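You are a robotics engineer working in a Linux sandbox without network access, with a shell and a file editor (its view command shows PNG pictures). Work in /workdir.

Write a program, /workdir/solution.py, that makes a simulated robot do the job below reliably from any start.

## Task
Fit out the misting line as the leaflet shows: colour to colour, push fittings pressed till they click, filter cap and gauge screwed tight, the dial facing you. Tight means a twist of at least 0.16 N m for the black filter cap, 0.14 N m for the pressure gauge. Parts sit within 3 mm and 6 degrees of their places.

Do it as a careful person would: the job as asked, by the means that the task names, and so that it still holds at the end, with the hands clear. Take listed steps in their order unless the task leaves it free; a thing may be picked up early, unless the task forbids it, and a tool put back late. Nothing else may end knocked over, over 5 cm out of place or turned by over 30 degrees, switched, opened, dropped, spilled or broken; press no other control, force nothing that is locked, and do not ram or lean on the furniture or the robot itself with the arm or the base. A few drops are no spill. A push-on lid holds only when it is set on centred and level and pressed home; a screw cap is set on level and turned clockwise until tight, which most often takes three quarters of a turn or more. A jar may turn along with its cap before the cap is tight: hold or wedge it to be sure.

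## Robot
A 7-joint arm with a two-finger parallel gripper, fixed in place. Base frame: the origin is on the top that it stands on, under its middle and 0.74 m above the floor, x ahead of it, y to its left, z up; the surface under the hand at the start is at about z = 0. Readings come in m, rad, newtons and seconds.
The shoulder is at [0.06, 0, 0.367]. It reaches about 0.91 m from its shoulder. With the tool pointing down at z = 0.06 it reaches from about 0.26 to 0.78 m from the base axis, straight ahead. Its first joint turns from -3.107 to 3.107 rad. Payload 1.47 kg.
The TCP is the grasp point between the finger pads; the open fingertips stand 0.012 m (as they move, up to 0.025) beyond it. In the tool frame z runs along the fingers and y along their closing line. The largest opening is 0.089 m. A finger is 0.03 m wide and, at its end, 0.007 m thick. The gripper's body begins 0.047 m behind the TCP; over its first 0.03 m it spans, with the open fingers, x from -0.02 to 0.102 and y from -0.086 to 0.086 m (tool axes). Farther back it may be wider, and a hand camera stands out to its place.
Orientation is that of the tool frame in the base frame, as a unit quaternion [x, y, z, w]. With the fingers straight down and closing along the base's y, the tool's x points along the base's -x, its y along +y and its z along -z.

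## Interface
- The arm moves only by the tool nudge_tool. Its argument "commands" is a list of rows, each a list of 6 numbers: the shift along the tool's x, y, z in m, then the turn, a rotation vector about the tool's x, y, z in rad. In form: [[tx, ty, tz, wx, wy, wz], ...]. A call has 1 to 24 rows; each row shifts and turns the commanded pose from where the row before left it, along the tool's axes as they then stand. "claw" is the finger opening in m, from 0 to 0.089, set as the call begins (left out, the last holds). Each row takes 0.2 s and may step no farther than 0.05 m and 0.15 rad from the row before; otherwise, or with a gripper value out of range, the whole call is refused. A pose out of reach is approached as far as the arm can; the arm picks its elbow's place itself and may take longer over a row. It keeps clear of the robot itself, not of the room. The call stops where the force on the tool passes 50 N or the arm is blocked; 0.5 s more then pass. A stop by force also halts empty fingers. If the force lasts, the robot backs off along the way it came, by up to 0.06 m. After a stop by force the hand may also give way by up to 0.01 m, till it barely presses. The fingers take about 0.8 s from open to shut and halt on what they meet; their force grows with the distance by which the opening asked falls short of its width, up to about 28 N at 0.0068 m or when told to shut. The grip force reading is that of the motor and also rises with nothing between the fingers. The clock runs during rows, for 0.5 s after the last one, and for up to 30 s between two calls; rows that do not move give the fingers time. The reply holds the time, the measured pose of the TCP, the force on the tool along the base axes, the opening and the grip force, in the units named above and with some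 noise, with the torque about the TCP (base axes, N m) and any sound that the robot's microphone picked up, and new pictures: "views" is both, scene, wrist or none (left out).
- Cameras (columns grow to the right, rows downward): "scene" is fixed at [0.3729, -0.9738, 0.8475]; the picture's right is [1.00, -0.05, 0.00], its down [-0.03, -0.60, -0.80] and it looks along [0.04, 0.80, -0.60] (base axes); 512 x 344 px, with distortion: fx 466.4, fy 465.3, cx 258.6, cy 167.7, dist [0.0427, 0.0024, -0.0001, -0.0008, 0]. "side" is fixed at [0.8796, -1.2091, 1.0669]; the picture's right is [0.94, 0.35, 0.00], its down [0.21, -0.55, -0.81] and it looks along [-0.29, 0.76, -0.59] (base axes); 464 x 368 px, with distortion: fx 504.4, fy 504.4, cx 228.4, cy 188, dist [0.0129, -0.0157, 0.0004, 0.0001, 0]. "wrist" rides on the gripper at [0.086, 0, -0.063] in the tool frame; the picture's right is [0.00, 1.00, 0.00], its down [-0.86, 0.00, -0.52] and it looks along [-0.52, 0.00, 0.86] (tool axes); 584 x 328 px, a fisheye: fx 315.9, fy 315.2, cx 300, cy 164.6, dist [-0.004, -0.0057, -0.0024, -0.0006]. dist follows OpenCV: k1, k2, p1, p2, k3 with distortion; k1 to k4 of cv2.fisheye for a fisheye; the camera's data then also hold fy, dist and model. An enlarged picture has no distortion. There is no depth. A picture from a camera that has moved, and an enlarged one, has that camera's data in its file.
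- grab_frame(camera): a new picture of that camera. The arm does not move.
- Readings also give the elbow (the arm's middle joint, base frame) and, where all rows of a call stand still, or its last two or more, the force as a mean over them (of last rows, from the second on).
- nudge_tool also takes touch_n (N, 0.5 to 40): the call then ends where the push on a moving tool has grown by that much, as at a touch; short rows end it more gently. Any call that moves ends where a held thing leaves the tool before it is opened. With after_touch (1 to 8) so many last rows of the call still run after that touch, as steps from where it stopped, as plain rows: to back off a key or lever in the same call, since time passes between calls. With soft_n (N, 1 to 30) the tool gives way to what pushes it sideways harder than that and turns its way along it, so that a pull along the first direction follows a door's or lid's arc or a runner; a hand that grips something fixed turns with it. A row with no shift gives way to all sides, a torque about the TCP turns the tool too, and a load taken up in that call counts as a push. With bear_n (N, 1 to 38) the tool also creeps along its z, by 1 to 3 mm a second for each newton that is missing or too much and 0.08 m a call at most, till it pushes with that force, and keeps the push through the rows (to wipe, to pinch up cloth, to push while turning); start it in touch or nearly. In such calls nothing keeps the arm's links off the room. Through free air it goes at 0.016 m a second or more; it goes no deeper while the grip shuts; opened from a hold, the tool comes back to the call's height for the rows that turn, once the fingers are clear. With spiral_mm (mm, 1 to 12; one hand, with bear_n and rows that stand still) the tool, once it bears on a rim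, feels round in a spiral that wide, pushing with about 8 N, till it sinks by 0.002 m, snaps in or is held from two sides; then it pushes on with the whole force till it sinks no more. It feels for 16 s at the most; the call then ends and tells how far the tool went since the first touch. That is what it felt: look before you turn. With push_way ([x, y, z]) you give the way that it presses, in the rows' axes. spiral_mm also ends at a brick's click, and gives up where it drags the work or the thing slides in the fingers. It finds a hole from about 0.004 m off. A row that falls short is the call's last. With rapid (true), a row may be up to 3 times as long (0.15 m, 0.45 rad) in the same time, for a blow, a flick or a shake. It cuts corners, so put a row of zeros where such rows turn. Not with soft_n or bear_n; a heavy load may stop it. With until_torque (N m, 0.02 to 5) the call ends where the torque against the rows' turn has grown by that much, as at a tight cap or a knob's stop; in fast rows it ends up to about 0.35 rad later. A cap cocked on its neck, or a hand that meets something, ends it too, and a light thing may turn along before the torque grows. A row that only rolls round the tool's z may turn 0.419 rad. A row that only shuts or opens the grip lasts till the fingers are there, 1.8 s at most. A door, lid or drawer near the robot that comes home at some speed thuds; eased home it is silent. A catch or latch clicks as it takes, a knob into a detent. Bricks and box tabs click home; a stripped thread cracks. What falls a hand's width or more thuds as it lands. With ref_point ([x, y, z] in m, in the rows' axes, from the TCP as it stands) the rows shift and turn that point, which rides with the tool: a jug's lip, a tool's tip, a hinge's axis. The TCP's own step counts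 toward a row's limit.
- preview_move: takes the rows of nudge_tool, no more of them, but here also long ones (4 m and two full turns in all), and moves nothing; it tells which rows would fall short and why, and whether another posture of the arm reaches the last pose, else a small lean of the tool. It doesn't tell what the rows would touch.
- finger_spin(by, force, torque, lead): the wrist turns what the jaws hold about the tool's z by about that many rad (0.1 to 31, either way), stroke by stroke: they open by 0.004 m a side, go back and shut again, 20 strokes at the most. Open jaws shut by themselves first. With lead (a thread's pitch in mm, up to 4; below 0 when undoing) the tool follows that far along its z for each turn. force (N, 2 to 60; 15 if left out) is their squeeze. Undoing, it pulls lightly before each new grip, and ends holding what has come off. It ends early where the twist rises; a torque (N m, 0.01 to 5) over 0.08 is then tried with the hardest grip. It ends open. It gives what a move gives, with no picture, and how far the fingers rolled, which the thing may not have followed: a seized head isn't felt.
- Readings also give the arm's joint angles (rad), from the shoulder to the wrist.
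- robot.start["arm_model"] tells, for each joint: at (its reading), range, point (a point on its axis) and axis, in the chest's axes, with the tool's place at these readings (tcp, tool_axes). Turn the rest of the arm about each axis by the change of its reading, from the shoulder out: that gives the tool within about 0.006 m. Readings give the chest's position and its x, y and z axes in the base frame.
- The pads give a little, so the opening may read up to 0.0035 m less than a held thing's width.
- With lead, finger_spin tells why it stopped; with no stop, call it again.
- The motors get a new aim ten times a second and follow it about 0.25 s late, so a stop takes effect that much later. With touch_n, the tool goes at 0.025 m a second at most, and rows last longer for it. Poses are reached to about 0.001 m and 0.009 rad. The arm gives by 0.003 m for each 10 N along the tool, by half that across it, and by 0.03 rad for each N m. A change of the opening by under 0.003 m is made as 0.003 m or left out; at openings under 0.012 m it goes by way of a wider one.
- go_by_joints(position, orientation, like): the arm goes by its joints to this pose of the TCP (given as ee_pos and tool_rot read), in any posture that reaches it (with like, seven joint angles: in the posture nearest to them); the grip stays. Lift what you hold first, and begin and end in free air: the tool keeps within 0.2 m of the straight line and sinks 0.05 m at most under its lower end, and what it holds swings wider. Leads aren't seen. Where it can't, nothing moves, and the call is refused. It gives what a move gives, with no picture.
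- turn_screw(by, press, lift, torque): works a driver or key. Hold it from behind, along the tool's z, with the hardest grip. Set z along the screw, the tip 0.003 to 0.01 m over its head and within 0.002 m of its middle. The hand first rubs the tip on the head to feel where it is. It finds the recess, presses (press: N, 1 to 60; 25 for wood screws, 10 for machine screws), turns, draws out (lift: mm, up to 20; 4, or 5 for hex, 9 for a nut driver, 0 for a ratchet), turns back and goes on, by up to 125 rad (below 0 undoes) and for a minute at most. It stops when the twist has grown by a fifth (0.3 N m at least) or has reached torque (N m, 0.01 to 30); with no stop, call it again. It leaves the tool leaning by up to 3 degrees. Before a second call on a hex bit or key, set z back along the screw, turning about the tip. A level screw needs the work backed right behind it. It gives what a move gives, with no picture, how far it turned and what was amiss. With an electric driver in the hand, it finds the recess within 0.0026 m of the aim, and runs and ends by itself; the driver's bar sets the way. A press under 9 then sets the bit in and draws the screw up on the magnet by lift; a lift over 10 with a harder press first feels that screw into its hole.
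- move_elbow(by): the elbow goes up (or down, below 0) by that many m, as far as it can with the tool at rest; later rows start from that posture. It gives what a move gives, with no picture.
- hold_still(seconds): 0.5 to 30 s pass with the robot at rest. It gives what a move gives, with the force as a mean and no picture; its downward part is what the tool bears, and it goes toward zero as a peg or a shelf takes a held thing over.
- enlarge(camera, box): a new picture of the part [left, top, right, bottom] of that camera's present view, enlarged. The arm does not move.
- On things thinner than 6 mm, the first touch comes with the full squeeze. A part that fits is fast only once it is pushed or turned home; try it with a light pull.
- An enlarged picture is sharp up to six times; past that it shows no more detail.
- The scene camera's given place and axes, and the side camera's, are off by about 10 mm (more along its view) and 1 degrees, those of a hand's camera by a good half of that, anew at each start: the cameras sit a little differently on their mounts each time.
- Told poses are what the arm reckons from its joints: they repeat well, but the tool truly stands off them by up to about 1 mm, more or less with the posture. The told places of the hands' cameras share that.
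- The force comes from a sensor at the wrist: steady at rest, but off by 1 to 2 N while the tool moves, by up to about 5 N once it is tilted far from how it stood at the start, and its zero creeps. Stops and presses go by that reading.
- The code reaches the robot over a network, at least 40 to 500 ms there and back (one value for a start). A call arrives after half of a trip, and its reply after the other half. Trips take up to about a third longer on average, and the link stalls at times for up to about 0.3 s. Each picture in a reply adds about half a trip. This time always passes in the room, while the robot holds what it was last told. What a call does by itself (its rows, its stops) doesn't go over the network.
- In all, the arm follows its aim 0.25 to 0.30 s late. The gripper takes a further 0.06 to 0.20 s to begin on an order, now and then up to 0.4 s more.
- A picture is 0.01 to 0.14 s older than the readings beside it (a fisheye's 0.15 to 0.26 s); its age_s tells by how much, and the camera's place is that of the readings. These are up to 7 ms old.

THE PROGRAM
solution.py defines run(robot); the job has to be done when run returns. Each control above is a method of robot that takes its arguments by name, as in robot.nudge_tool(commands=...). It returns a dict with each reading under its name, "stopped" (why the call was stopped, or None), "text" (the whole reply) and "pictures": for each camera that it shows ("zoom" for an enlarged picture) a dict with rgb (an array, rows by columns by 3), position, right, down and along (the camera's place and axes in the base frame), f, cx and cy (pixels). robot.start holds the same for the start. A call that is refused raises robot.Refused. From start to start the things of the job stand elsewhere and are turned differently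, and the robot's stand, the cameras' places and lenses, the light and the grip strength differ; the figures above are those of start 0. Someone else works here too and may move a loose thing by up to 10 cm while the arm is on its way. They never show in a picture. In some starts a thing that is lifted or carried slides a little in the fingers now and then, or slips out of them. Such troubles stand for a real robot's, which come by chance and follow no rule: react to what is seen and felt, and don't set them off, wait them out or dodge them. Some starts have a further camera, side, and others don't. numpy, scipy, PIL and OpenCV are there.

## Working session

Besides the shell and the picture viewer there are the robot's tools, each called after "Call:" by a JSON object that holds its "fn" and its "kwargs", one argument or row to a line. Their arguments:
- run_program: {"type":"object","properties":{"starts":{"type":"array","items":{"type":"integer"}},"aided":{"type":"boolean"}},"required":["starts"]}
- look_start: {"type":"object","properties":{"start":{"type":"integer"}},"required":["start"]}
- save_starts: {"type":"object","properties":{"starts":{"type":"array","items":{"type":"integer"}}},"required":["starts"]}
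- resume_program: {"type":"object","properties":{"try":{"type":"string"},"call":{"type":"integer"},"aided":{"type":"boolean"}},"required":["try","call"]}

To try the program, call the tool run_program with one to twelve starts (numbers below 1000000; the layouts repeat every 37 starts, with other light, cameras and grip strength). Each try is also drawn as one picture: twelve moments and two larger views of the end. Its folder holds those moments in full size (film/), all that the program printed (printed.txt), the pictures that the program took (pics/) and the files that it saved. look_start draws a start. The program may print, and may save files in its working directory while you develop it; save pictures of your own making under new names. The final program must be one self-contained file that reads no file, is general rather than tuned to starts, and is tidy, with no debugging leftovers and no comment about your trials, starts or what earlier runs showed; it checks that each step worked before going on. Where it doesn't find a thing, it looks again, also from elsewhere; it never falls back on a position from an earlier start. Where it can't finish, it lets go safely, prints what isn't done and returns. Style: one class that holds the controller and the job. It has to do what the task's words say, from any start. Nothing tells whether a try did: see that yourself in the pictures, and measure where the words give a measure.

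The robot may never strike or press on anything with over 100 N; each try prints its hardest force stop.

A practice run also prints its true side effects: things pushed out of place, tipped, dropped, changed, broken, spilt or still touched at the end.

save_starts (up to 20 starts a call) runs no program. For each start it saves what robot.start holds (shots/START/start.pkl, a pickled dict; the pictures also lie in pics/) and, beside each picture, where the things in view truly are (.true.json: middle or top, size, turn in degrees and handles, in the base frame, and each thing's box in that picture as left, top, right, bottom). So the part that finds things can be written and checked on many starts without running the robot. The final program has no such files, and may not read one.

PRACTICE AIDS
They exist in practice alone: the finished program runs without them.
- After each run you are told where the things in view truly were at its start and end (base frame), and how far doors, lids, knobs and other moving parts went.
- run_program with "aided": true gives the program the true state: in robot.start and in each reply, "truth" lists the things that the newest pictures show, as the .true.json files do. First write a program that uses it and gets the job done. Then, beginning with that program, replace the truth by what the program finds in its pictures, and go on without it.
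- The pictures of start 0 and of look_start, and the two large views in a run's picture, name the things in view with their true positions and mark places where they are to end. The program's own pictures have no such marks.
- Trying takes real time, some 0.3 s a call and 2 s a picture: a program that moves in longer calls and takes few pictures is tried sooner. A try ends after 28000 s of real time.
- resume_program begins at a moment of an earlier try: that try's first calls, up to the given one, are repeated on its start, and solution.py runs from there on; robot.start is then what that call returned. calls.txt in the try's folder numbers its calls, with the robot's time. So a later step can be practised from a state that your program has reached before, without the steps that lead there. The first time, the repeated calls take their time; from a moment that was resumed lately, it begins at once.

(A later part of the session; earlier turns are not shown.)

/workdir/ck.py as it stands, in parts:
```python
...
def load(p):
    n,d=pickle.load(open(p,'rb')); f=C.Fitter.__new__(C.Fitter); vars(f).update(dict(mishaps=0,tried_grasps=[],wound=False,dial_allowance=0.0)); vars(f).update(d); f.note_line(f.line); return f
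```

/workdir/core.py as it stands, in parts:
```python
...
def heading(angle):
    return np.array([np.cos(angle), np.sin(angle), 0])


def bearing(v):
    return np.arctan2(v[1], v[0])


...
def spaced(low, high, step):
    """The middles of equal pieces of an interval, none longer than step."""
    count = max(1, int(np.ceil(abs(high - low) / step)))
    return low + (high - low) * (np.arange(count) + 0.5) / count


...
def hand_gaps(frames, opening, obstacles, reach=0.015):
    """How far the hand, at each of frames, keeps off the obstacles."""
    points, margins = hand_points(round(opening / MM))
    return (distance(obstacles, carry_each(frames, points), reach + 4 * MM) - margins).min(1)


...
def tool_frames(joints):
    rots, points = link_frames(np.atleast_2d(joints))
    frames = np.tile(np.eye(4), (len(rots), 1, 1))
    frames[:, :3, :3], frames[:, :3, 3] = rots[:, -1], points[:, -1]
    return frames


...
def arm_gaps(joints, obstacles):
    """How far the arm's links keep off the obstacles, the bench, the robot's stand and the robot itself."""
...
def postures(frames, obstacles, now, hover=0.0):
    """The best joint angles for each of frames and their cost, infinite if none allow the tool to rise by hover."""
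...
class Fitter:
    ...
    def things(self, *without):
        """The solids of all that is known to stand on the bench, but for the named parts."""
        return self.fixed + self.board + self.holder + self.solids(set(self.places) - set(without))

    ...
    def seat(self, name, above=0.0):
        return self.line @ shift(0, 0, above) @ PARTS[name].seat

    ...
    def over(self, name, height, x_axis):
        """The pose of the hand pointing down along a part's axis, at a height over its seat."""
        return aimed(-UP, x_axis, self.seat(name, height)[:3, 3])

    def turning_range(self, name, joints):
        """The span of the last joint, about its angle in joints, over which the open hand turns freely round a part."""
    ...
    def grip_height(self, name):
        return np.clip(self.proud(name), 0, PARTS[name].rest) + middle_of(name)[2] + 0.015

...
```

```bash
cd /workdir && cat lv.py sm.py ck.py tr.py t18.py t19.py && ls runs/029_start21 | head -30 && python3 lv.py 029 21 'cap' 40 | cut -c1-260 | tail -40
```

```text
"""compact log viewer: lv.py run start from_regex [n] [k-th hit] [after_regex] ; env T=1 keeps torques"""
import sys,re,os
L=open('/workdir/runs/%s_start%s/log.txt'%(sys.argv[1].zfill(3),sys.argv[2])).read().split('\n')
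j=[i for i,l in enumerate(L) if re.search(sys.argv[6],l)][0] if len(sys.argv)>6 else 0
hits=[i for i,l in enumerate(L) if i>=j and re.search(sys.argv[3],l)]
n=int(sys.argv[4]) if len(sys.argv)>4 else 40; k=int(sys.argv[5]) if len(sys.argv)>5 else 0
i=hits[k]; rng=L[i:i+4*n] if n>0 else L[max(0,i+4*n):i+1]
out=[]
for l in rng:
    if re.match(r'(> (route|travel|scan|inspect)|<)',l) or 'grab_frame' in l or 'enlarge' in l: continue
    l=re.sub(r"'push_way': \[.*?\], ","",l); l=re.sub(r"stopped in row (\d+): (.{0,34}).*?(\{|$)",lambda m:"STOP "+('' if 'changed by' in m[2] else m[2])+m[3],l)
    if not os.environ.get('T'): l=re.sub(r"(F \[.*?\]) \[.*?\]",r"\1",l)
    l=re.sub(r"'sum': \[(.*?)\]",lambda m:'['+','.join('%g'%round(float(x),1 if k<3 else 0) for k,x in enumerate(m[1].split(','))).replace('-0,','0,')+']',l)
    l=re.sub(r"op 0\.0(\d\d)(\d?)",r"op\1.\2",l); l=re.sub(r"(\d\.\d\d)\d+",r"\1",l)
    l=re.sub(r" t\d+ nudge"," n",l); l=re.sub(r" t\d+ go_by.*?\}"," J",l); l=l.replace("'","").replace(", ",",").replace("  "," ").replace("0,0,0,0,0,0","still").replace(",0,0,0]","]").replace(",0,0,-0]","]").replace('touch_n: ','t')
    out.append(l.strip()[:170])
print('\n'.join(out[:n] if n>0 else out[n:]))
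"""summary of a run: sm.py run [starts]"""
import sys,glob,re
for p in sorted(glob.glob('/workdir/runs/%s_start*/log.txt'%sys.argv[1].zfill(3))):
    s=p.split('start')[1].split('/')[0]
    if len(sys.argv)>2 and s not in sys.argv[2:]: continue
    out=[];last=None;cur=''
    for l in open(p):
        l=l.strip()
        if l.startswith('> fit '): cur=l[6:]; ev=[]; out.append((cur,ev))
        elif not out: continue
        elif l.startswith('! '):
            m=l.split(' ',2)[2]
            if m!=last: ev.append('!'+m[:28])
            last=m; continue
        elif re.match(r'> (pick|put_down|sweep|search|loosen|found_on_base)',l): ev.append(l.split()[1][:4])
        elif 'spiral_mm' in l: ev.append('spi')
        elif l.startswith('> push 19'): ev.append('p19')
        elif 'thud' in l: ev.append('THUD')
        elif 'crack' in l: ev.append('CRACK')
        elif l.startswith('RESULT') and 'False' in l: ev.append('FAILED')
        if l.startswith('>'): last=None
    print(s,'; '.join('%s: %s'%(c,' '.join(e)) for c,e in out if e!=['pick']))
import pickle,numpy as np, core as C
np.set_printoptions(precision=3,suppress=True,linewidth=160)
def load(p):
    n,d=pickle.load(open(p,'rb')); f=C.Fitter.__new__(C.Fitter); vars(f).update(dict(mishaps=0,tried_grasps=[],wound=False,dial_allowance=0.0)); vars(f).update(d); f.note_line(f.line); return f
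import json,glob,pickle
def truth(s):
    T={}
    for f in sorted(glob.glob(f'/workdir/shots/{s}/pics/*.true.json')):
        for t in json.load(open(f))['things']:
            T[t['name']]=t
    return T
def start(s): return pickle.load(open(f'/workdir/shots/{s}/start.pkl','rb'))
import sys,pickle,time; import numpy as np
import core as C; from core import *
np.set_printoptions(precision=3,suppress=True,linewidth=160)
n,d=pickle.load(open(sys.argv[1],'rb')); name=sys.argv[2]
f=Fitter.__new__(Fitter); vars(f).update(d)
L=inverse(f.line)@f.places[name]; print('in line frame',L[:3,3]*1000,L[:3,2])
for o,fr in f.places.items():
    if o!=name and np.linalg.norm(fr[:2,3]-f.places[name][:2,3])<0.09: print('  near',o,(inverse(f.line)@fr)[:3,3]*1000)
gs=grasps_of(name); t=time.time()
src=f.bench_table(name,gs,twins(name,f.places[name])); tgt=f.line_table(name,gs)
fam={}
for g,gr in enumerate(gs):
    e=fam.setdefault(gr.family,[0,0,np.inf,np.inf]); e[0]+=1
    if np.isfinite(src.bounds[g].min()): e[1]+=1; e[2]=min(e[2],src.best(g)[0]+gr.cost)
    e[3]=min(e[3],tgt.bounds[g].min())
for k in sorted(fam): 
    if fam[k][1]: print(k//24,np.degrees(PITCHES[k%24]).round(),np.round(fam[k],1))
print(time.time()-t)
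poses=twins(name,f.places[name]); obs=f.things(name)+STAND
rows=[]
for g,gr in enumerate(gs):
    for p in np.flatnonzero(np.isfinite(src.bounds[g])):
        fr=src.frames[g,p]; frames=np.array([shift(0,0,h)@fr for h in (0,0.008,0.02,0.035)])
        sup=min(hand_gaps(frames[:1],o,BENCH,2*MM)[0] for o in (gr.opening,gr.width))
        gap=hand_gaps(frames,gr.opening,obs); own=hand_gaps(frames[1:],gr.opening,placed(SHAPES[name],poses[p][0]),2*MM).min()
        pts,mar=hand_points(round(gr.opening/MM)); dd=distance(obs,carry(frames[gap.argmin()],pts),0.02)-mar
        rows.append((min(gap.min(),sup),gr.family//24,sup,gap,own,(inverse(f.line)@fr)[:3,2],(inverse(f.line)@fr)[:3,0],pts[dd.argmin()],carry(inverse(f.line)@frames[gap.argmin()],pts[dd.argmin()])))
rows.sort(key=lambda r:-r[0])
for r in rows[:14]: print(r[1],'sup %.1f'%(r[2]*1000),(r[3]*1000).round(1),'own %.1f'%(r[4]*1000),'z',r[5].round(1),'x',r[6].round(1),(r[7]*1000).round(),(r[8]*1000).round())
import sys,time; from ck import *; from core import *
f=load(sys.argv[1]); name=sys.argv[2]
t=time.time(); G=grasps_of(name); print(len(G),time.time()-t)
a=f.bench_table(name,G,twins(name,f.places[name])); b=f.line_table(name,G)
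print('direct',cheapest(G,a,b),'pick only',cheapest(G,a),time.time()-t)
things=f.things(name)+STAND; t=time.time()
fr,ways,cost=sweeps(carry(f.places[name],hull_points(SHAPES[name])[::5]),things); print(len(fr),time.time()-t)
j,e=postures(fr,things,f.joints); print(time.time()-t)
L=inverse(f.line); print((L@f.places[name])[:3,3],(L@f.places[name])[:3,2])
for k in np.argsort(cost+e)[:6]: print('%.2f %.2f'%(cost[k],e[k]),(L@fr[k])[:3,3],(L@fr[k])[:3,2],(L@fr[k])[:3,0],L[:3,:3]@ways[k])
calls.txt
ck_cap.pkl
ck_screen.pkl
film
film.png
fit_0049_001_blue_port.jpg
fit_0049_002_yellow_port.jpg
fit_0049_003_green_port.jpg
fit_0049_004_bowl.jpg
fit_0049_005_tap.jpg
fit_0049_006_brass_port.jpg
fit_0049_007_brass_port.jpg
fit_0049_008_blue_port.jpg
fit_0049_009_yellow_port.jpg
fit_0049_010_yellow_port.jpg
fit_0049_011_green_port.jpg
fit_0049_012_grey_port.jpg
fit_0049_013_bowl.jpg
fit_0049_014_tap.jpg
fit_0049_015_brass_port.jpg
fit_0049_016_brass_port.jpg
fit_0049_017_blue_port.jpg
fit_0049_018_yellow_port.jpg
fit_0049_019_blue_port.jpg
fit_0049_020_yellow_port.jpg
fit_0049_021_green_port.jpg
fit_0049_022_blue_port.jpg
fit_0049_023_yellow_port.jpg
fit_0049_024_green_port.jpg
fit_0049_025_blue_port.jpg
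fit cap m0.74 s0.62 [311.7 364.1 -0. ] [0.  0.00 1.  ]
fit gauge m0.32 s0.18 [351.2 349.7  9.3] [-0.86 0.50 -0.00]
> identify
fit knob m0.83 s0.70 [128.3 272.  -0. ] [-0.00 -0.00 1.  ]
> identify
fit bung m0.81 s0.69 [163.9 351.  0. ] [-0.00 0.00 1.  ]
> identify
fit blue riser m0.82 s0.76 [422.1 94.9  0.1] [ 0.00 -0.00 1.  ]
fit blue valve m0.36 s0.26 [456.6 98.3 13. ] [-0.59 -0.80 -0.00]
fit blue nozzle m0.43 s0.30 [442.6 84.8 31. ] [-0.00 0.  -1.  ]
> identify
fit green riser m0.84 s0.83 [391.2 139.1  9. ] [-0.00 0.00 1.  ]
fit green valve m0.39 s0.30 [442.5 141.8 13. ] [-0.32 -0.94 0.00]
fit green nozzle m0.41 s0.28 [441. 110.4 10.5] [ 0.27 0.95 -0.09]
> look_at 0.5
#60 J [405.2 188.9 420.9] F [-0.2,-0.2,0.1] op88.8
#61 J [ 561.5 -104.3 402.2] F [0.5,-0.2,-0.3] op88.8
#62 n {[0.3,-0.5,0.1]} [ 562.1 -105.6 403.1] F [0.1,0.1,-0.4] op88.8
> identify
fit cap m0.41 s0.24 [ 435.2 -171.7  40.2] [ 0.05 0.99 -0.00]
fit gauge m0.63 s0.48 [ 394.6 -180.5  18.9] [0.90 0.41 0.06 ]
> identify
fit yellow riser m0.27 s0.16 [314.1 -96.3 94. ] [ 0.00 0.00 -1.  ]
fit yellow valve m0.80 s0.83 [296.1 -94.9 13. ] [-0.89 0.44 0.00]
fit yellow nozzle m0.47 s0.36 [266.8 -95.3 10.5] [ 0.46 0.88 -0.10]
> identify
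fit yellow riser m0.34 s0.20 [ 650. -233.9  94. ] [-0.00 -0.00 -1.  ]
fit yellow valve m0.36 s0.29 [ 653.8 -261.4  10.3] [0.57 0.8  0.18]
fit yellow nozzle m0.91 s0.93 [ 665. -257.6  9. ] [0.52 0.85 0.00]
> identify
fit yellow riser m0.84 s0.78 [443.5 55.2  9. ] [ 0.00 -0.00 1.  ]
fit yellow valve m0.40 s0.33 [459.2 66.3 35. ] [-0.88 -0.46 -0.00]
fit yellow nozzle m0.47 s0.40 [443.5 55.1 22. ] [ 0.  -0.00 1.  ]
> identify
fit blue riser m0.52 s0.38 [ 675.9 -143.9  74. ] [-0.00 -0.00 -1.  ]
fit blue valve m0.94 s0.95 [ 685.5 -122.8  13. ] [ 0.10 -0.99 -0.  ]
fit blue nozzle m0.46 s0.31 [ 684.7 -142.1  31. ] [-0.  -0.00 -1.  ]
> identify
fit blue riser m0.31 s0.19 [ 310.9 -263.3  74. ] [ 0. 0. -1.]
fit blue valve m0.36 s0.28 [ 284.6 -258.3  10.4] [ 0.23 -0.95 0.18 ]
```

```bash
cd /workdir && cat > t24.py <<'E'
import sys; from ck import *; from core import *
for p in sys.argv[1:]:
    f=load(p); name='cap'; f.places['cap']=f.seat('cap',0.009); f.fitted.append('cap')
    print(p,'bowl',f.seat('cap')[:3,3],'line bearing',np.degrees(bearing(f.line[:3,0])))
    angles=spaced(0,2*np.pi,0.53); h=f.grip_height(name)
    frames=np.array([f.over(name,h,heading(a)) for a in angles]); things=f.things(name,'bowl')
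    joints,cost=postures(frames,things,f.joints,0.04)
    gaps=hand_gaps(frames,WIDE,things+STAND,0.03)
    for a,j,c,g in zip(angles,joints,cost,gaps):
        print('%4.0f'%np.degrees(a),j.round(2),'%.2f gap %.0f'%(c,g*1000),f.turning_range(name,j).round(1), 'arm %.0f'%(1000*arm_gaps(j[None],things)[0]))
    j=joints[np.argmin(cost)]
    rows=np.tile(j,(30,1)); rows[:,6]=np.linspace(-2.9,2.9,30); fr=tool_frames(rows)
    print(np.c_[rows[:,6],np.degrees([bearing(x[:3,0]) for x in fr]),1000*hand_gaps(fr,WIDE,STAND+POST,0.06),1000*hand_gaps(fr,WIDE,things,0.03),1000*arm_gaps(rows,things)].round(1).T)
E
python3 t24.py runs/029_start21/ck_cap.pkl runs/029_start35/ck_cap.pkl runs/029_start12/ck_cap.pkl; grep -n "> screw_in" runs/029_start21/log.txt | head -3; python3 lv.py 029 21 '> screw_in' 24
```

```text
runs/029_start21/ck_cap.pkl bowl [0.189 0.14  0.063] line bearing -44.9434984640475
  15 [ 1.2  -0.37 -0.7   3.15 -0.77  0.34  1.01] inf gap 17 [1.1 1. ] arm 2
  45 [ 1.25 -0.38 -0.78  3.15 -0.84  0.36  0.53] inf gap 5 [0.6 0.5] arm 1
  75 [ 1.33 -0.4  -0.89  3.15 -0.93  0.39  0.06] inf gap 3 [ 0.1 -0. ] arm -1
 105 [ 1.4  -0.43 -0.99  3.15 -1.01  0.42 -0.41] inf gap 3 [-0.4 -0.5] arm -2
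 135 [ 1.44 -0.45 -1.04  3.15 -1.05  0.44 -0.91] inf gap 5 [-0.9 -1. ] arm -2
 165 [-1.16 -0.32  1.71  2.82 -2.26 -0.42 -0.02] inf gap 17 [-1.   0.4] arm 17
 195 [ 0.17  0.15  0.78  2.73  2.8  -0.33  1.  ] inf gap 17 [0.5 2. ] arm 37
 225 [ 0.12  0.16  0.84  2.73  2.77 -0.33  0.52] inf gap 5 [0.6 2. ] arm 37
 255 [ 2.76 -0.42 -1.63  2.85  2.11 -0.49  0.79] 1.93 gap 3 [0.8 0.7] arm 37
 285 [ 2.74 -0.46 -1.61  2.86  2.06 -0.52  0.32] 1.90 gap 3 [0.4 0.3] arm 37
 315 [ 1.12 -0.36 -0.59  3.15 -0.67  0.32  2.  ] inf gap 5 [2.  1.9] arm 4
 345 [ 1.15 -0.36 -0.62  3.15 -0.7   0.33  1.49] inf gap 17 [1.5 1.4] arm 3
[[  -2.9   -2.7   -2.5   -2.3   -2.1   -1.9   -1.7   -1.5   -1.3   -1.1   -0.9   -0.7   -0.5   -0.3   -0.1    0.1    0.3    0.5    0.7    0.9    1.1    1.3
     1.5    1.7    1.9    2.1    2.3    2.5    2.7    2.9]
 [ 109.4   97.9   86.5   75.    63.5   52.1   40.6   29.2   17.7    6.3   -5.2  -16.7  -28.1  -39.6  -51.   -62.5  -74.   -85.4  -96.9 -108.3 -119.8 -131.3
  -142.7 -154.2 -165.6 -177.1  171.4  160.   148.5  137.1]
 [   2.5    3.7    4.2    2.8    2.6    4.1    5.9   10.4   16.8   24.6   25.3   17.5   11.     6.2    4.2    2.7    2.7    4.2    3.9    2.5    2.9    4.4
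     7.    12.1   19.    27.    22.9   15.4    9.4    5.3]
 [  17.1   17.1   17.1   17.1   17.1   17.1   17.1   17.1   17.1   17.1   17.1   17.1   17.1   17.1   17.1   17.1   17.1   17.1   17.1   17.1   17.1   17.1
    17.1   17.1   17.1   17.1   17.1   17.1   17.1   17.1]
 [  37.    37.    37.    37.    37.    37.    37.    37.    37.    37.    37.    37.    37.    37.    37.    37.    37.    37.    37.    37.    37.    37.
    37.    37.    37.    37.    37.    37.    37.    37. ]]
runs/029_start35/ck_cap.pkl bowl [ 0.233 -0.035  0.063] line bearing -89.9619489721374
  15 [ 0.27 -0.5  -0.94  3.15 -1.04  0.47  0.12] inf gap 17 [0.2 0.1] arm -3
  45 [ 0.33 -0.53 -1.03  3.15 -1.11  0.5  -0.36] inf gap 17 [-0.3 -0.4] arm -4
  75 [ 0.36 -0.55 -1.07  3.15 -1.14  0.52 -0.87] inf gap 17 [-0.8 -0.9] arm -4
 105 [ 0.38 -0.56 -1.1   3.15 -1.16  0.54 -1.38] inf gap 17 [-1.3 -1.4] arm -4
 135 [-0.77  0.1   0.66  2.76  2.93 -0.3   0.87] inf gap 17 [0.7 2.9] arm 37
 165 [ 0.56  0.12 -0.88  2.77 -2.83 -0.31 -0.35] inf gap -7 [-0.3 -0.4] arm 37
 195 [ 1.72 -0.28 -1.64  2.85  2.32 -0.38  0.6 ] 1.45 gap 10 [-2.9  0.6] arm 37
 225 [ 1.71 -0.29 -1.62  2.86  2.29 -0.39  0.12] 1.44 gap 17 [-2.9  0.7] arm 37
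 255 [ 0.07 -0.46 -0.65  3.15 -0.79  0.39  2.06] inf gap 17 [2.1 2. ] arm 2
 285 [ 0.09 -0.46 -0.68  3.15 -0.82  0.39  1.55] inf gap 17 [1.6 1.5] arm 1
 315 [ 0.14 -0.47 -0.76  3.15 -0.89  0.41  1.07] inf gap 17 [1.1 1. ] arm -0
 345 [ 0.19 -0.48 -0.84  3.15 -0.95  0.43  0.59] inf gap 17 [0.6 0.5] arm -1
[[  -2.9   -2.7   -2.5   -2.3   -2.1   -1.9   -1.7   -1.5   -1.3   -1.1   -0.9   -0.7   -0.5   -0.3   -0.1    0.1    0.3    0.5    0.7    0.9    1.1    1.3
     1.5    1.7    1.9    2.1    2.3    2.5    2.7    2.9]
 [  37.9   26.4   15.     3.5   -7.9  -19.4  -30.8  -42.3  -53.8  -65.2  -76.7  -88.1  -99.6 -111.1 -122.5 -134.  -145.4 -156.9 -168.4 -179.8  168.7  157.3
   145.8  134.3  122.9  111.4  100.    88.5   77.1   65.6]
 [  43.4   46.2   42.5   42.2   45.5   44.    41.9   43.7   41.5   39.1   38.2   32.3   29.9   30.9   36.3   43.7   43.8   23.1    6.    -4.6   -6.6   -4.8
     5.5   22.5   40.7   38.6   36.5   31.    29.9   32.1]
 [  17.1   17.1   17.1   17.1   17.1   17.1   17.1   17.1   17.1   17.1   17.1   17.1   17.1   17.1   17.1   17.1   17.1   17.1   17.1   17.1   17.1   17.1
    17.1   17.1   17.1   17.1   17.1   17.1   17.1   17.1]
 [  37.    37.    37.    37.    37.    37.    37.    37.    37.    37.    37.    37.    37.    37.    37.    37.    37.    37.    37.    37.    37.    37.
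    37.    37.    37.    37.    37.    37.    37.    37. ]]
runs/029_start12/ck_cap.pkl bowl [0.224 0.176 0.063] line bearing -44.93259590378292
  15 [ 1.23 -0.16 -0.53  3.05 -0.34  0.25  0.78] 1.55 gap 17 [-2.9  2.9] arm 37
  45 [ 1.24 -0.17 -0.54  3.04 -0.34  0.25  0.26] 1.53 gap 17 [-2.9  2.9] arm 37
  75 [ 1.26 -0.17 -0.56  3.04 -0.36  0.25 -0.26] 1.52 gap 17 [-2.9  2.9] arm 37
 105 [ 1.1  -0.16 -0.36  3.05 -0.23  0.25 -0.87] 1.52 gap 17 [-2.9  2.9] arm 37
 135 [ 1.1  -0.16 -0.36  3.05 -0.23  0.25 -1.39] 1.54 gap 17 [-2.9  2.9] arm 37
 165 [ 1.09 -0.16 -0.35  3.05 -0.22  0.24 -1.92] 1.56 gap 17 [-2.9  2.9] arm 37
 195 [ 1.29  0.26 -0.58  2.56 -2.76 -0.39  0.11] inf gap 17 [-2.9  2.9] arm 37
 225 [ 1.3   0.26 -0.6   2.56 -2.75 -0.39 -0.43] inf gap 17 [-2.9  2.9] arm 37
 255 [ 1.42  0.28 -0.74  2.57 -2.65 -0.41 -1.08] 1.32 gap 17 [-2.9  2.9] arm 37
 285 [ 1.5   0.3  -0.85  2.58 -2.56 -0.42 -1.7 ] 1.14 gap 17 [-2.9  2.9] arm 37
 315 [ 1.19 -0.16 -0.47  3.05 -0.3   0.25  1.8 ] 1.59 gap 17 [-2.9  2.9] arm 37
 345 [ 1.21 -0.16 -0.5   3.05 -0.32  0.25  1.29] 1.57 gap 17 [-2.9  2.9] arm 37
[[  -2.9   -2.7   -2.5   -2.3   -2.1   -1.9   -1.7   -1.5   -1.3   -1.1   -0.9   -0.7   -0.5   -0.3   -0.1    0.1    0.3    0.5    0.7    0.9    1.1    1.3
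     1.5    1.7    1.9    2.1    2.3    2.5    2.7    2.9]
 [  -6.3  -17.8  -29.2  -40.7  -52.1  -63.6  -75.1  -86.5  -98.  -109.4 -120.9 -132.3 -143.8 -155.3 -166.7 -178.2  170.4  158.9  147.4  136.   124.5  113.1
   101.6   90.1   78.7   67.2   55.8   44.3   32.8   21.4]
 [  58.5   50.2   43.1   37.4   33.4   31.2   30.9   31.6   31.2   30.8   31.9   34.8   39.5   45.7   53.4   55.4   55.4   48.    41.3   36.1   32.6   30.9
    31.1   32.1   31.1   30.9   32.5   36.    41.2   47.8]
 [  17.1   17.1   17.1   17.1   17.1   17.1   17.1   17.1   17.1   17.1   17.1   17.1   17.1   17.1   17.1   17.1   17.1   17.1   17.1   17.1   17.1   17.1
    17.1   17.1   17.1   17.1   17.1   17.1   17.1   17.1]
 [  37.    37.    37.    37.    37.    37.    37.    37.    37.    37.    37.    37.    37.    37.    37.    37.    37.    37.    37.    37.    37.    37.
    37.    37.    37.    37.    37.    37.    37.    37. ]]
424:> screw_in cap
451:> screw_in cap
473:> screw_in cap
> screw_in cap
> hover cap 0.04 0.06
#171 n {[10,0,-38.7]} [189.4 139.6 184.2] F [-0.3,-0.5,-0.2] op70.8
#172 J [161. 310.7 259.5] F [-0.1,-0.8,-0.3] op70.8
#173 J [208.8 420.1 381.3] F [-0.9,-0.8,-0.4] op70.8
#174 J [313.1 434.3 477.3] F [-1.1,-1.1,0.1] op70.8
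#175 J [418.1 371.4 479.4] F [-0.7,-0.9,0.0] op70.8
#176 J [452. 277.3 381.5] F [-0.9,-0.7,0.2] op70.8
#177 J [369.9 194.4 250.5] F [-0.1,-0.8,-0.3] op70.8
#178 J [189.9 139.9 183.4] F [-0.2,-0.8,-0.1] op70.8
#179 n {[-0.3,0.5,40.2]} [188.6 140.5 142.7] F [0.2,-0.6,-0.1] op70.8
#180 n {claw: 0.06,[still]} [188.5 140.5 142.7] F [0.23,-0.61,0.03] op63.9
#181 n {t6,[0.7,-0.7,39.5]} [189.7 140.4 103.7] F [0.1,-0.8,0.3] op63.9
#182 n {t6,[0.1,0.2,0.2]} [189.6 140.2 103.6] F [0.1,-0.8,0.1] op63.9
> regrip cap 1
! regrip the hand has no room to turn
#183 n {claw: 0.06,[still]} [189.6 140.2 103.6] F [0.15,-0.83,0.13] op63.9
#184 n {[0,-0.1,-40]} [189.3 140. 143.4] F [0.1,-0.3,-0.1] op63.9
! screw_in the hand has no room to turn
! fasten the hand has no room to turn
> fasten cap
> screw_in cap
> hover cap 0.04 0.06
#185 n {[0,-0.1,-40]} [189.2 139.4 183.5] F [-0.1,-0.5,0.0] op63.9
```

```bash
cd /workdir && ls runs/029_start21/film shots/21/pics && cat mont.py && python3 mont.py -o v/a.png -c 2 -s 1.6 shots/21/pics/000_scene.png runs/029_start21/film/$(ls runs/029_start21/film | sed -n 9p) shots/35/pics/000_scene.png runs/029_start35/film/$(ls runs/029_start35/film | sed -n 9p)
```

```text
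runs/029_start21/film:
00_0s.png
01_23s.png
02_46s.png
03_68s.png
04_93s.png
05_125s.png
06_156s.png
07_195s.png
08_246s.png
09_308s.png
10_380s.png
11_468s.png

shots/21/pics:
000_scene.json
000_scene.png
000_scene.true.json
000_side.json
000_side.png
000_side.true.json
000_wrist.json
000_wrist.png
000_wrist.true.json
import sys,cv2,numpy as np
def mont(files,out,cols=3,w=None,rot=False,scale=1.0,label=True):
    ims=[]
    for f in files:
        im=cv2.imread(f) if isinstance(f,str) else f.copy()
        if rot: im=np.ascontiguousarray(im[::-1,::-1])
        if scale!=1: im=cv2.resize(im,None,fx=scale,fy=scale,interpolation=cv2.INTER_CUBIC if scale>1 else cv2.INTER_AREA)
        if label and isinstance(f,str): cv2.putText(im,f.split('/')[-1][:-4],(3,14),cv2.FONT_HERSHEY_SIMPLEX,0.5,(255,0,255),1)
        ims.append(im)
    H=max(i.shape[0] for i in ims);W=max(i.shape[1] for i in ims)
    rows=(len(ims)+cols-1)//cols
    o=np.zeros((rows*H,cols*W,3),np.uint8)
    for k,i in enumerate(ims):
        r,c=divmod(k,cols); o[r*H:r*H+i.shape[0],c*W:c*W+i.shape[1]]=i
    cv2.imwrite(out,o)
if __name__=='__main__':
    import argparse
    a=argparse.ArgumentParser();a.add_argument('files',nargs='+');a.add_argument('-o',default='/workdir/v/m.png');a.add_argument('-c',type=int,default=3);a.add_argument('-r',action='store_true');a.add_argument('-s',type=float,default=1)
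    a=a.parse_args(); mont(a.files,a.o,a.c,rot=a.r,scale=a.s)
```

View /workdir/v/a.png

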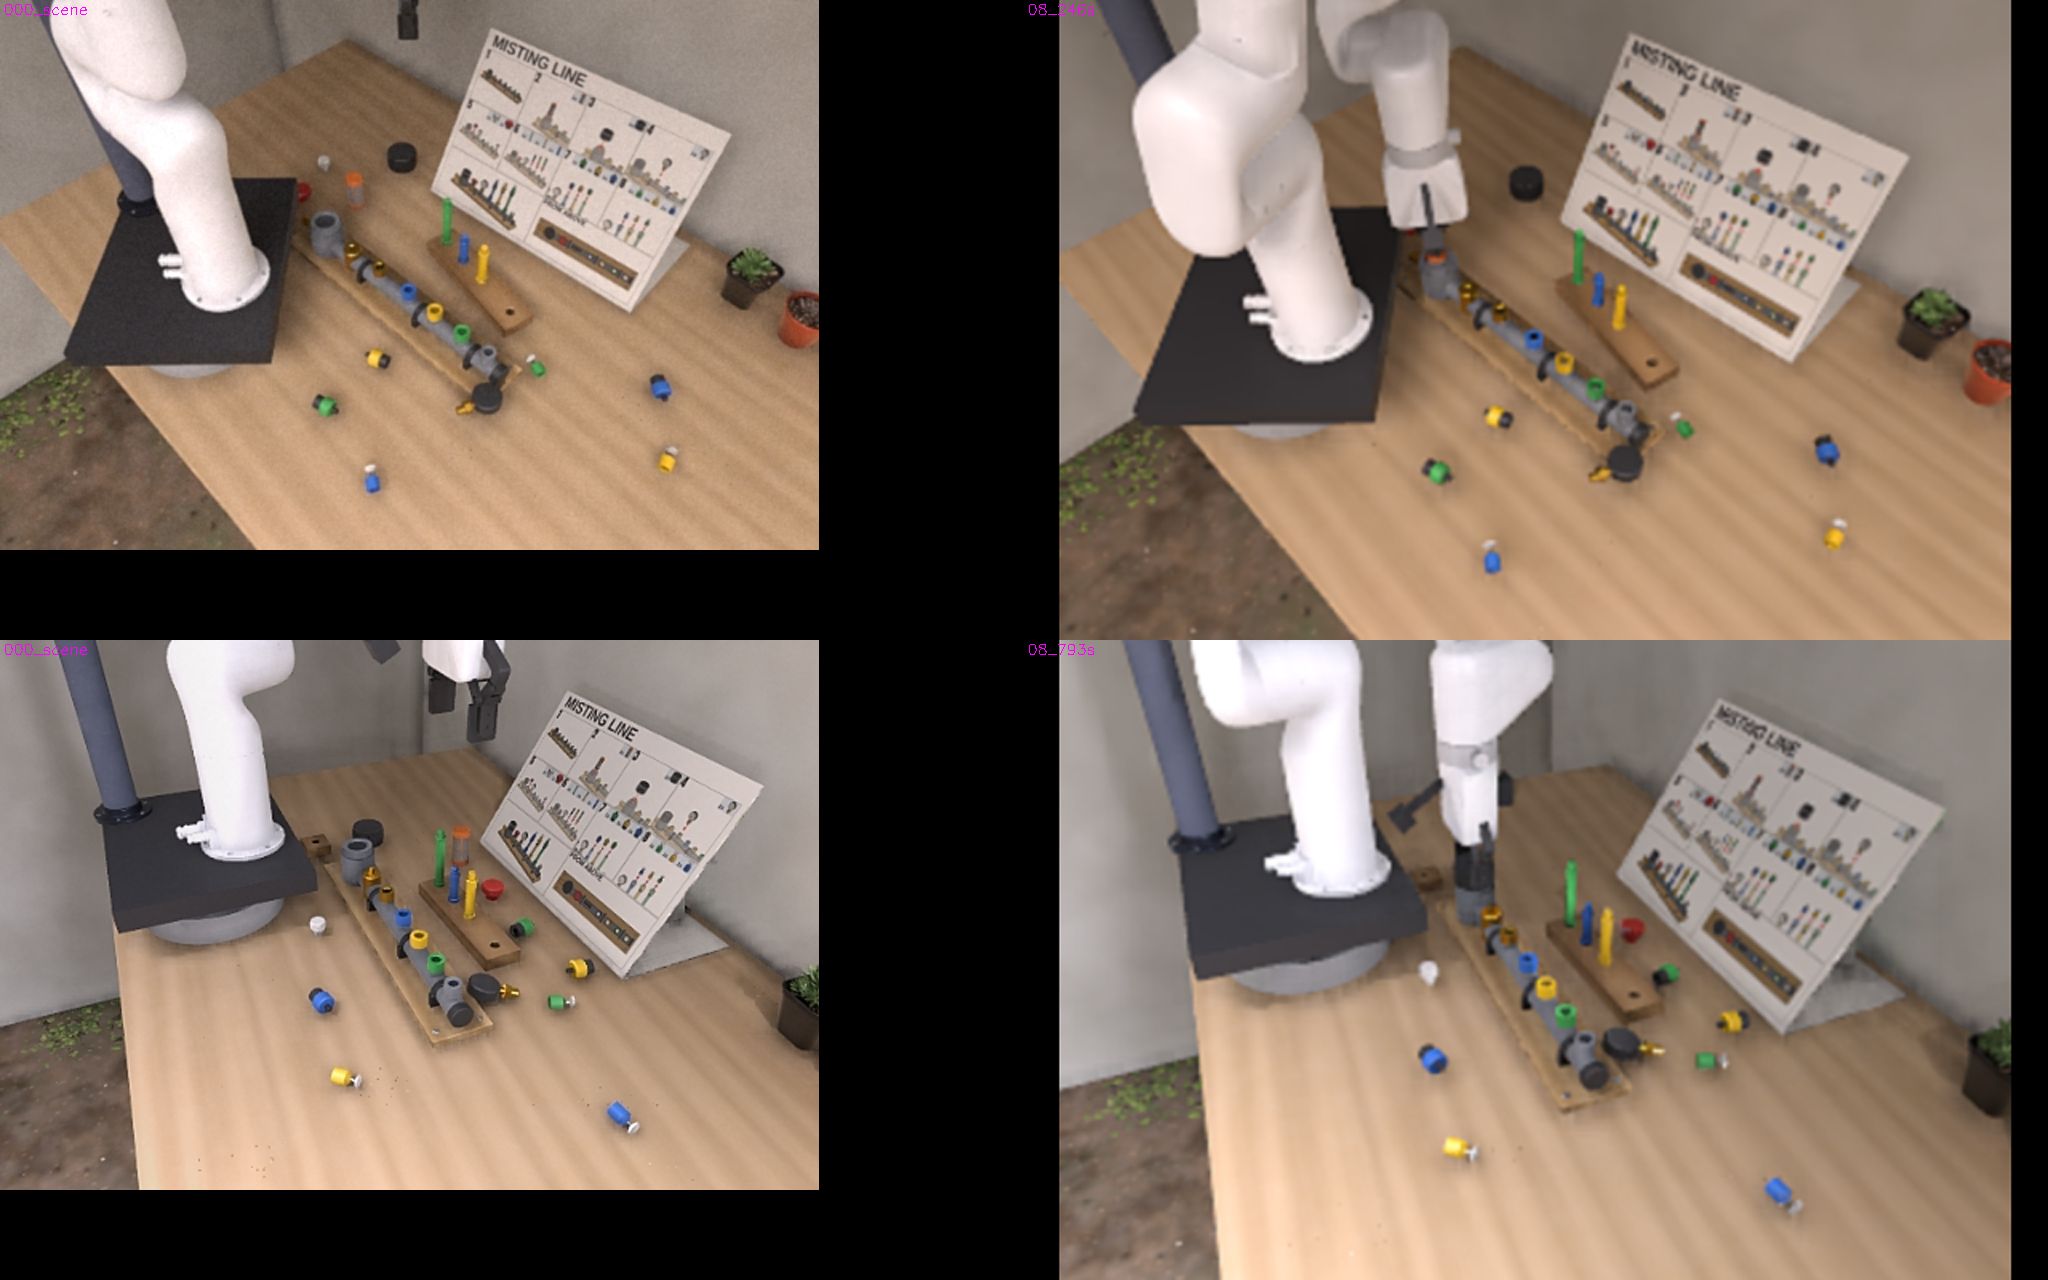

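```bash
cd /workdir && T=1 python3 lv.py 029 12 '> screw_in' 75 | cut -c1-200
```

```text
> screw_in cap
> hover cap 0.04 0.06
#167 n {[-0.1,0,-20]} [224.3 174.6 160.2] F [0.2,-0.6,0.1] [0.09,0.03,0.0] op70.8
#168 J [223.9 175.2 143.1] F [0.1,-0.4,-0.1] [0.06,0.02,0.01] op70.8
#169 n {[-0.2,0,-0.1]} [223.8 175.3 143.2] F [0.4,-0.3,0.1] [0.06,0.06,0.01] op70.8
#170 n {claw: 0.06,[still]} [223.8 175.3 143.2] F [0.37,-0.26,0.11] [0.06,0.06,0.01] op63.6
#171 n {t6,[-0.3,-0.1,39.8]} [223.9 175.6 103.6] F [0.5,-0.1,-0.1] [0.04,0.08,0.0] op63.6
> regrip cap 1
#172 n {claw: 0.06,[still]} [223.9 175.6 103.5] F [0.52,-0.26,-0.15] [0.05,0.09,0.0] op63.6
#173 n {[0,0,0,0,0,-1193]} [224.2 175.8 103.5] F [0.5,-0.3,0.0] [0.06,0.07,0.0] op63.6
> grip cap
#174 n {t6,[-0.2,0.2,0.1]} [224.2 175.8 103.4] F [0.4,-0.3,-0.1] [0.05,0.07,0.0] op63.6
#175 n {[still]} [224.2 175.8 103.4] F [0.45,-0.28,-0.02] [0.05,0.07,0.0] op63.6
#176 n {claw: 0.0,[still]} [223. 175.2 103.5] F [-1.06,-0.87,0.3] [0.02,0.22,-0.01] op55.6
#177 n {until_torque: 0.1,[0,0,1,0,0,2000]} [225.7 176.2 102.8] F [5.0,1.07,-0.37] [0.14,0.02,0.0] op55.6
#178 n {until_torque: 0.1,[0,0,1,0,0,2000]} [225.7 173.9 102.1] F [6.26,-4.99,-0.47] [-0.09,0.21,-0.02] op55.6
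#179 n {until_torque: 0.1,[0,0,1,0,0,2000]} [224.1 174.9 101.8] F [3.03,-4.62,-1.63] [-0.42,-0.16,0.04] op55.2
#180 n {until_torque: 0.1,[0,0,0.3,0,0,570]} [224. 175.5 101.5] F [3.09,-4.85,-0.13] [0.01,0.03,0.01] op55.2
> regrip cap 1
! regrip the hand has no room to turn
#181 n {claw: 0.06,[still]} [224.1 175.7 101.5] F [0.55,-1.62,-0.13] [0.1,0.05,0.0] op64.4
#182 n {[0.2,0,-40]} [223.9 175.6 143.6] F [0.2,-0.4,-0.2] [0.08,0.03,0.0] op64.4
! screw_in the hand has no room to turn
! fasten the hand has no room to turn
> fasten cap
> screw_in cap
> hover cap 0.03 0.06
#183 J [192.7 155.3 137.9] F [0.5,-0.3,0.2] [0.06,0.06,-0.01] op64.4
#184 J [170.1 138. 139.7] F [0.6,-0.3,-0.2] [0.06,0.08,-0.02] op64.4
#185 J [161.2 127.2 144.1] F [0.3,-0.4,-0.2] [0.07,0.03,-0.02] op64.4
#186 J [169.6 126. 147.7] F [0.2,-0.3,-0.4] [0.05,0.02,-0.01] op64.4
#187 J [192. 141.4 151.6] F [0.2,-0.3,-0.1] [0.07,0.02,-0.01] op64.4
#188 J [224.1 175.6 160.6] F [0.1,-0.5,-0.1] [0.08,0.02,0.0] op64.4
#189 n {[0,0.3,20.3]} [223.5 175.7 139.8] F [0.4,-0.4,0.0] [0.08,0.06,0.0] op64.4
#190 n {claw: 0.06,[still]} [223.4 175.7 139.9] F [0.35,-0.47,0.04] [0.09,0.06,0.0] op64.4
#191 n {t6,[0.3,-0.3,39.6]} [223.7 174.9 100.6] F [0.2,-0.3,-0.4] [0.07,0.03,0.01] op64.4
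#192 n {t6,[-0.3,-0.1,0.1]} [223.8 175.1 100.8] F [0.1,-0.4,-0.4] [0.07,0.02,0.01] op64.4
#193 n {t6,[-0.2,-0.1,0.2]} [223.7 175.1 100.7] F [0.2,-0.4,-0.4] [0.07,0.03,0.01] op64.4
> loosen cap
> regrip cap -1
#194 n {claw: 0.06,[still]} [223.8 175.1 100.7] F [0.18,-0.37,-0.38] [0.07,0.03,0.01] op64.4
#195 n {[0,0,0,0,0,4658]} [224.3 175.9 100.4] F [0.0,-0.3,-0.2] [0.07,0.01,0.0] op64.4
> grip cap
#196 n {t6,[-0.3,0.1,0]} [224.3 176.1 100.4] F [0.1,-0.4,-0.2] [0.07,0.01,0.0] op64.4
#197 n {t6,[-0.3,0.2,0]} [223.1 175.5 100.4] F [0.0,-0.4,-0.5] [0.08,0.0,0.0] op64.4
#198 n {t6,[0.3,0.1,0]} [223.1 175.5 100.4] F [0.0,-0.4,-0.5] [0.08,0.01,0.01] op64.4
#199 n {[still]} [223.1 175.5 100.4] F [0.0,-0.41,-0.44] [0.07,0.02,0.0] op64.4
#200 n {claw: 0.0,[still]} [223.8 174.5 100.7] F [0.64,-2.33,2.2] [0.02,0.07,-0.04] op56.
#201 n {t6,[0,0,-4]} [223.7 174.6 100.6] F [1.1,-3.0,1.3] [0.05,-0.01,0.03] op56. STOP
#202 n {[0,0,-1.2]} [223.6 174.6 100.6] F [2.21,-3.72,-0.66] [0.32,0.21,-0.04] op56.
#203 n {until_torque: 0.2,[0,0,-0.1,0,0,-200]} [223.8 174.3 100.7] F [-0.49,-5.52,-0.03] [-0.17,-0.06,0.05] op56.
#204 n {t6,[0,0,-4]} [223.7 174.3 100.7] F [0.0,-3.2,0.1] [-0.06,-0.05,0.05] op56. STOP
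#205 n {[0,0,-1.2]} [223.7 174.3 100.7] F [0.71,-1.43,-1.47] [-0.01,0.0,0.03] op56.
#206 n {until_torque: 0.2,[0,0,-0.2,0,0,-400]} [223.9 173.9 100.7] F [1.76,-3.66,-1.79] [-0.01,-0.07,0.02] op56.
#207 n {t6,[0,0,-4]} [223.9 173.9 100.7] F [0.4,-2.1,0.1] [0.11,0.02,0.0] op56. STOP
#208 n {[0,0,-1.2]} [223.9 173.9 100.7] F [0.54,-0.78,-3.25] [0.1,0.01,0.02] op56.
#209 n {until_torque: 0.2,[0,0,-0.3,0,0,-600]} [224.9 173.6 100.8] F [3.69,-2.41,-4.36] [0.12,-0.15,-0.03] op56.
#210 n {t6,[0,0,-4]} [224.9 173.6 100.8] F [0.8,-0.7,-0.4] [0.05,0.05,0.01] op56. STOP
#211 n {[0,0,-1.2]} [224.9 173.6 100.8] F [0.9,-0.23,-3.72] [0.07,0.04,0.04] op56.
#212 n {until_torque: 0.2,[0,0,-0.4,0,0,-800]} [225.8 173.8 101.6] F [2.92,-0.11,-4.58] [0.18,-0.23,-0.01] op56.
#213 n {t6,[-0.1,0,-4]} [225.8 173.8 101.6] F [1.5,-1.0,-0.5] [0.09,0.04,0.02] op56. STOP
#214 n {[0,0,-1.2]} [225.8 173.8 101.7] F [1.18,-0.4,-3.73] [0.09,0.05,0.03] op56.
#215 n {until_torque: 0.2,[0,0,-0.5,0,0,-1000]} [226. 175.3 102.1] F [2.36,3.43,-7.16] [-0.02,-0.11,0.09] op56.
#216 n {t6,[-0.1,0,-4]} [226. 175.1 102.3] F [-1.0,7.4,-7.2] [-0.46,-0.05,0.03] op56. STOP
#217 n {[0,0,-1.2]} [225.7 175.2 102.4] F [2.41,3.47,-6.42] [0.78,0.07,-0.03] op56.
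#218 n {until_torque: 0.2,[0,0,-0.6,0,0,-1200]} [224.9 175.7 103.4] F [-0.9,5.87,-6.91] [0.37,0.22,-0.03] op56.
#219 n {t6,[0,-0.1,-4]} [224.9 175.7 103.4] F [0.3,0.3,-0.1] [0.1,0.0,-0.03] op56. STOP
#220 n {[0,0,-1.2]} [224.9 175.7 103.4] F [0.55,0.25,-4.16] [0.11,-0.02,0.03] op56.
#221 n {until_torque: 0.2,[0,0,-0.7,0,0,-1400]} [223.6 175.3 103.9] F [-3.02,-1.86,-3.95] [0.13,0.02,-0.02] op56.
#222 n {t6,[0.1,0,-4]} [223.6 175.3 103.9] F [-1.4,-1.9,-0.8] [0.09,0.05,0.01] op56. STOP
#223 n {[0,0,-1.2]} [223.6 175.3 103.9] F [0.0,-0.92,-3.96] [0.09,0.03,0.03] op56.
#224 n {until_torque: 0.2,[0,0,-0.3,0,0,-619]} [223.5 174.6 104.4] F [1.66,-2.18,-4.68] [0.57,0.1,-0.03] op56.
#225 n {t6,[0.1,0,-4]} [223.5 174.6 104.3] F [0.3,-1.2,-0.1] [0.07,0.04,0.02] op56. STOP
#226 n {[0,0,-1.2]} [223.5 174.7 104.3] F [0.88,-1.54,-3.82] [0.14,0.09,0.02] op55.6
#227 n {until_torque: 0.2,[0,0,-0.1,0,0,-141]} [223.5 174.6 104.3] F [2.96,-4.42,-4.06] [0.09,0.02,0.03] op55.6
```

```bash
cd /workdir && T=1 python3 lv.py 029 35 '> screw_in' 70 | cut -c1-200
```

```text
> screw_in cap
> hover cap 0.03 0.06
#167 n {[9.9,0,-38.8]} [234. -33.3 180.6] F [-0.4,0.4,0.0] [-0.05,-0.04,0.03] op70.3
#168 J [247.1 -58.9 208.6] F [-0.1,0.5,0.2] [-0.05,-0.01,0.0] op70.3
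#169 J [232.8 -34.9 182.9] F [-0.2,0.1,0.2] [0.0,-0.04,0.0] op70.3
#170 n {[-0.2,-0.5,40.2]} [234. -35.5 142.4] F [-0.2,0.3,0.3] [-0.04,-0.03,0.01] op70.3
#171 n {claw: 0.06,[still]} [234.1 -35.5 142.5] F [-0.23,0.42,0.38] [-0.06,-0.03,0.0] op63.6
#172 n {t6,[0.3,0.9,39.8]} [233. -35.2 103.1] F [-0.4,0.5,0.4] [-0.07,-0.05,0.0] op63.6
> regrip cap 1
#173 n {claw: 0.06,[still]} [233. -35.2 103.2] F [-0.28,0.4,0.3] [-0.05,-0.04,0.0] op63.6
#174 n {[0,0,0,0,0,-2839]} [233.4 -34.9 103. ] F [-0.2,0.6,0.4] [-0.09,-0.03,0.0] op63.6
> grip cap
#175 n {t6,[-0.2,0.1,0.1]} [233.4 -35. 103. ] F [-0.4,0.4,0.4] [-0.05,-0.05,-0.01] op63.6
#176 n {[still]} [233.4 -35. 103. ] F [-0.19,0.54,0.44] [-0.07,0.01,-0.01] op63.6
#177 n {claw: 0.0,[still]} [232.8 -35.4 103.3] F [-0.61,0.42,3.25] [0.0,-0.03,-0.01] op54.9
#178 n {until_torque: 0.1,[0,0,1,0,0,2000]} [233.1 -34.8 102.4] F [0.27,4.02,0.64] [0.0,0.01,0.0] op54.9
#179 n {until_torque: 0.1,[0,0,0.5,0,0,1046]} [233.1 -35.1 101.9] F [1.08,3.23,-2.09] [-0.14,-0.29,0.05] op54.9
#180 n {[0,0,0,0,0,40]} [233. -35.3 101.8] F [0.78,2.21,-1.36] [-0.48,-0.16,0.01] op54.9
#181 n {[0,0,0,0,0,40]} [232.8 -35.4 101.9] F [0.57,1.24,-0.52] [-0.42,-0.07,0.01] op54.9
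#182 n {[0,0,0,0,0,40]} [232.7 -35.4 101.9] F [0.98,1.29,-1.13] [-0.96,-0.42,0.07] op54.9
#183 n {[0,0,0,0,0,40]} [232.6 -35.2 101.7] F [1.12,1.6,-1.66] [-0.12,-0.24,0.03] op54.9
#184 n {[0,0,0,0,0,40]} [232.4 -35.2 101.7] F [1.11,2.52,-1.51] [0.66,-0.03,-0.06] op54.9
#185 n {[0,0,0,0,0,40]} [232.4 -35.3 101.6] F [1.16,2.41,-0.87] [-0.55,-0.01,0.01] op54.9
#186 n {[0,0,0,0,0,40]} [232.4 -35.3 101.6] F [0.99,2.47,-1.06] [-0.85,-0.36,0.09] op54.9
#187 n {[0,0,0,0,0,40]} [232.3 -35.2 101.5] F [1.35,3.08,-1.97] [-0.59,-0.22,0.08] op54.9
#188 n {[0,0,0,0,0,40]} [232.3 -35.2 101.5] F [1.0,2.98,-1.73] [0.77,-0.08,-0.04] op54.9
#189 n {[0,0,0,0,0,40]} [232.3 -35.2 101.4] F [1.13,3.42,-1.53] [0.42,-0.01,-0.11] op54.9
#190 n {[0,0,0,0,0,40]} [232.3 -35.2 101.4] F [0.67,4.57,-0.57] [-0.9,-0.2,0.07] op54.9
#191 n {[0,0,0,0,0,40]} [232.2 -35.1 101.4] F [0.4,4.94,-1.43] [0.66,0.11,-0.05] op54.9
> regrip cap 1
! regrip the hand has no room to turn
#192 n {claw: 0.06,[still]} [232.4 -35.5 101. ] F [-0.52,1.6,0.97] [-0.05,-0.06,-0.01] op64.1
#193 n {[0.1,0.4,-40]} [232.6 -34.7 111.8] F [-0.2,0.4,0.4] [-0.05,-0.03,0.0] op64.1 {out of reach,approached as far as the arm can: "row 1 (row 1: the arm would meet the
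! screw_in the hand has no room to turn
! fasten the hand has no room to turn
> fasten cap
> screw_in cap
> hover cap 0.03 0.06
#194 n {[-0.2,-0.5,-120]} [232.8 -34.9 111.8] F [-0.2,0.5,0.2] [-0.08,-0.03,0.0] op64.1 {out of reach,approached as far as the arm can: "row 1 (row 1: the arm would meet 
#195 J [395.7 -56.4 177.4] F [0.2,0.6,1.1] [-0.05,0.07,-0.04] op64.1
#196 J [358. -60.2 247.4] F [0.1,0.2,0.7] [-0.01,0.03,-0.02] op64.1
#197 J [233.1 -34.6 180.8] F [-0.3,0.2,0.5] [-0.02,-0.05,-0.01] op64.1
#198 n {[0.4,-0.3,39.8]} [233.5 -35.7 141.1] F [-0.1,0.3,0.5] [-0.04,-0.03,0.0] op64.1
#199 n {claw: 0.06,[still]} [233.6 -35.6 141.2] F [-0.24,0.29,0.62] [-0.05,-0.03,0.0] op64.1
#200 n {t6,[0,0.7,40.2]} [232.4 -35.2 101.7] F [-0.3,0.0,0.5] [0.01,-0.06,0.0] op64.1
#201 n {t6,[-0.3,-0.2,0.3]} [232.4 -35.2 100.3] F [-0.2,0.2,0.5] [-0.02,-0.03,0.0] op64.1
#202 n {t6,[-0.3,-0.2,-0.4]} [233.9 -34.8 101.4] F [-0.3,0.3,0.4] [-0.03,-0.04,0.0] op64.1
> loosen cap
> regrip cap -1
#203 n {claw: 0.06,[still]} [233.8 -34.8 101.4] F [-0.26,0.26,0.38] [-0.03,-0.05,0.0] op64.1
#204 n {[0,0,0,0,0,514]} [233.3 -34.7 101.1] F [-0.2,0.3,0.4] [-0.04,-0.03,0.0] op64.1
> grip cap
#205 n {t6,[0.1,-0.2,0]} [233.2 -34.6 101.1] F [-0.3,0.4,0.4] [-0.05,-0.04,-0.01] op64.1
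#206 n {[still]} [233.3 -34.7 101.1] F [-0.31,0.37,0.38] [-0.06,-0.06,0.0] op64.1
#207 n {claw: 0.0,[still]} [232.9 -35.2 101.2] F [-0.53,0.51,1.06] [-0.05,-0.02,0.0] op55.7
#208 n {t6,[0,0,-4]} [232.9 -35.2 101.2] F [0.0,0.3,0.6] [-0.02,-0.03,0.03] op55.7 STOP
#209 n {[0,0,-1.2]} [232.8 -35.2 101.2] F [1.64,0.7,-6.19] [-0.03,-0.06,0.0] op55.7
#210 n {until_torque: 0.2,[0,0,-0.1,0,0,-200]} [232.9 -35.2 101.3] F [2.07,0.92,-6.86] [-0.05,-0.02,-0.03] op55.7
#211 n {t6,[0,0,-4]} [232.9 -35.2 101.3] F [0.4,1.2,1.1] [-0.02,-0.09,-0.03] op55.7 STOP
#212 n {[0,0,-1.2]} [232.8 -35.2 101.3] F [1.71,0.77,-6.46] [-0.05,-0.07,0.0] op55.7
#213 n {until_torque: 0.2,[0,0,-0.2,0,0,-400]} [232.9 -35.2 101.5] F [2.07,0.98,-6.04] [-0.04,-0.05,-0.02] op55.7
#214 n {t6,[0,0,-4]} [232.9 -35.2 101.5] F [0.8,1.2,1.5] [0.01,-0.03,-0.04] op55.7 STOP
#215 n {[0,0,-1.2]} [232.9 -35.2 101.5] F [1.58,0.52,-5.48] [-0.03,-0.03,0.0] op55.7
#216 n {until_torque: 0.2,[0,0,-0.3,0,0,-600]} [232.8 -35.2 101.9] F [1.24,1.27,-4.98] [-0.06,-0.04,-0.02] op55.7
#217 n {t6,[0,0,-4]} [232.8 -35.2 101.9] F [0.5,0.8,0.7] [0.0,-0.06,-0.02] op55.7 STOP
#218 n {[0,0,-1.2]} [232.8 -35.2 101.9] F [1.03,0.7,-4.59] [-0.05,-0.02,-0.01] op55.7
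#219 n {until_torque: 0.2,[0,0,-0.4,0,0,-800]} [232.9 -35.2 102.3] F [0.39,1.3,-3.75] [-0.03,-0.05,0.01] op55.7
#220 n {t6,[0,0,-4]} [232.9 -35.1 102.3] F [-0.3,0.7,-0.2] [-0.05,-0.07,0.0] op55.7 STOP
#221 n {[0,0,-1.2]} [232.9 -35.1 102.3] F [0.29,0.8,-3.58] [-0.06,-0.06,0.0] op55.7
#222 n {until_torque: 0.2,[0,0,-0.5,0,0,-1000]} [233.2 -35.3 102.7] F [0.06,0.78,-3.4] [-0.06,-0.04,0.04] op55.7
```

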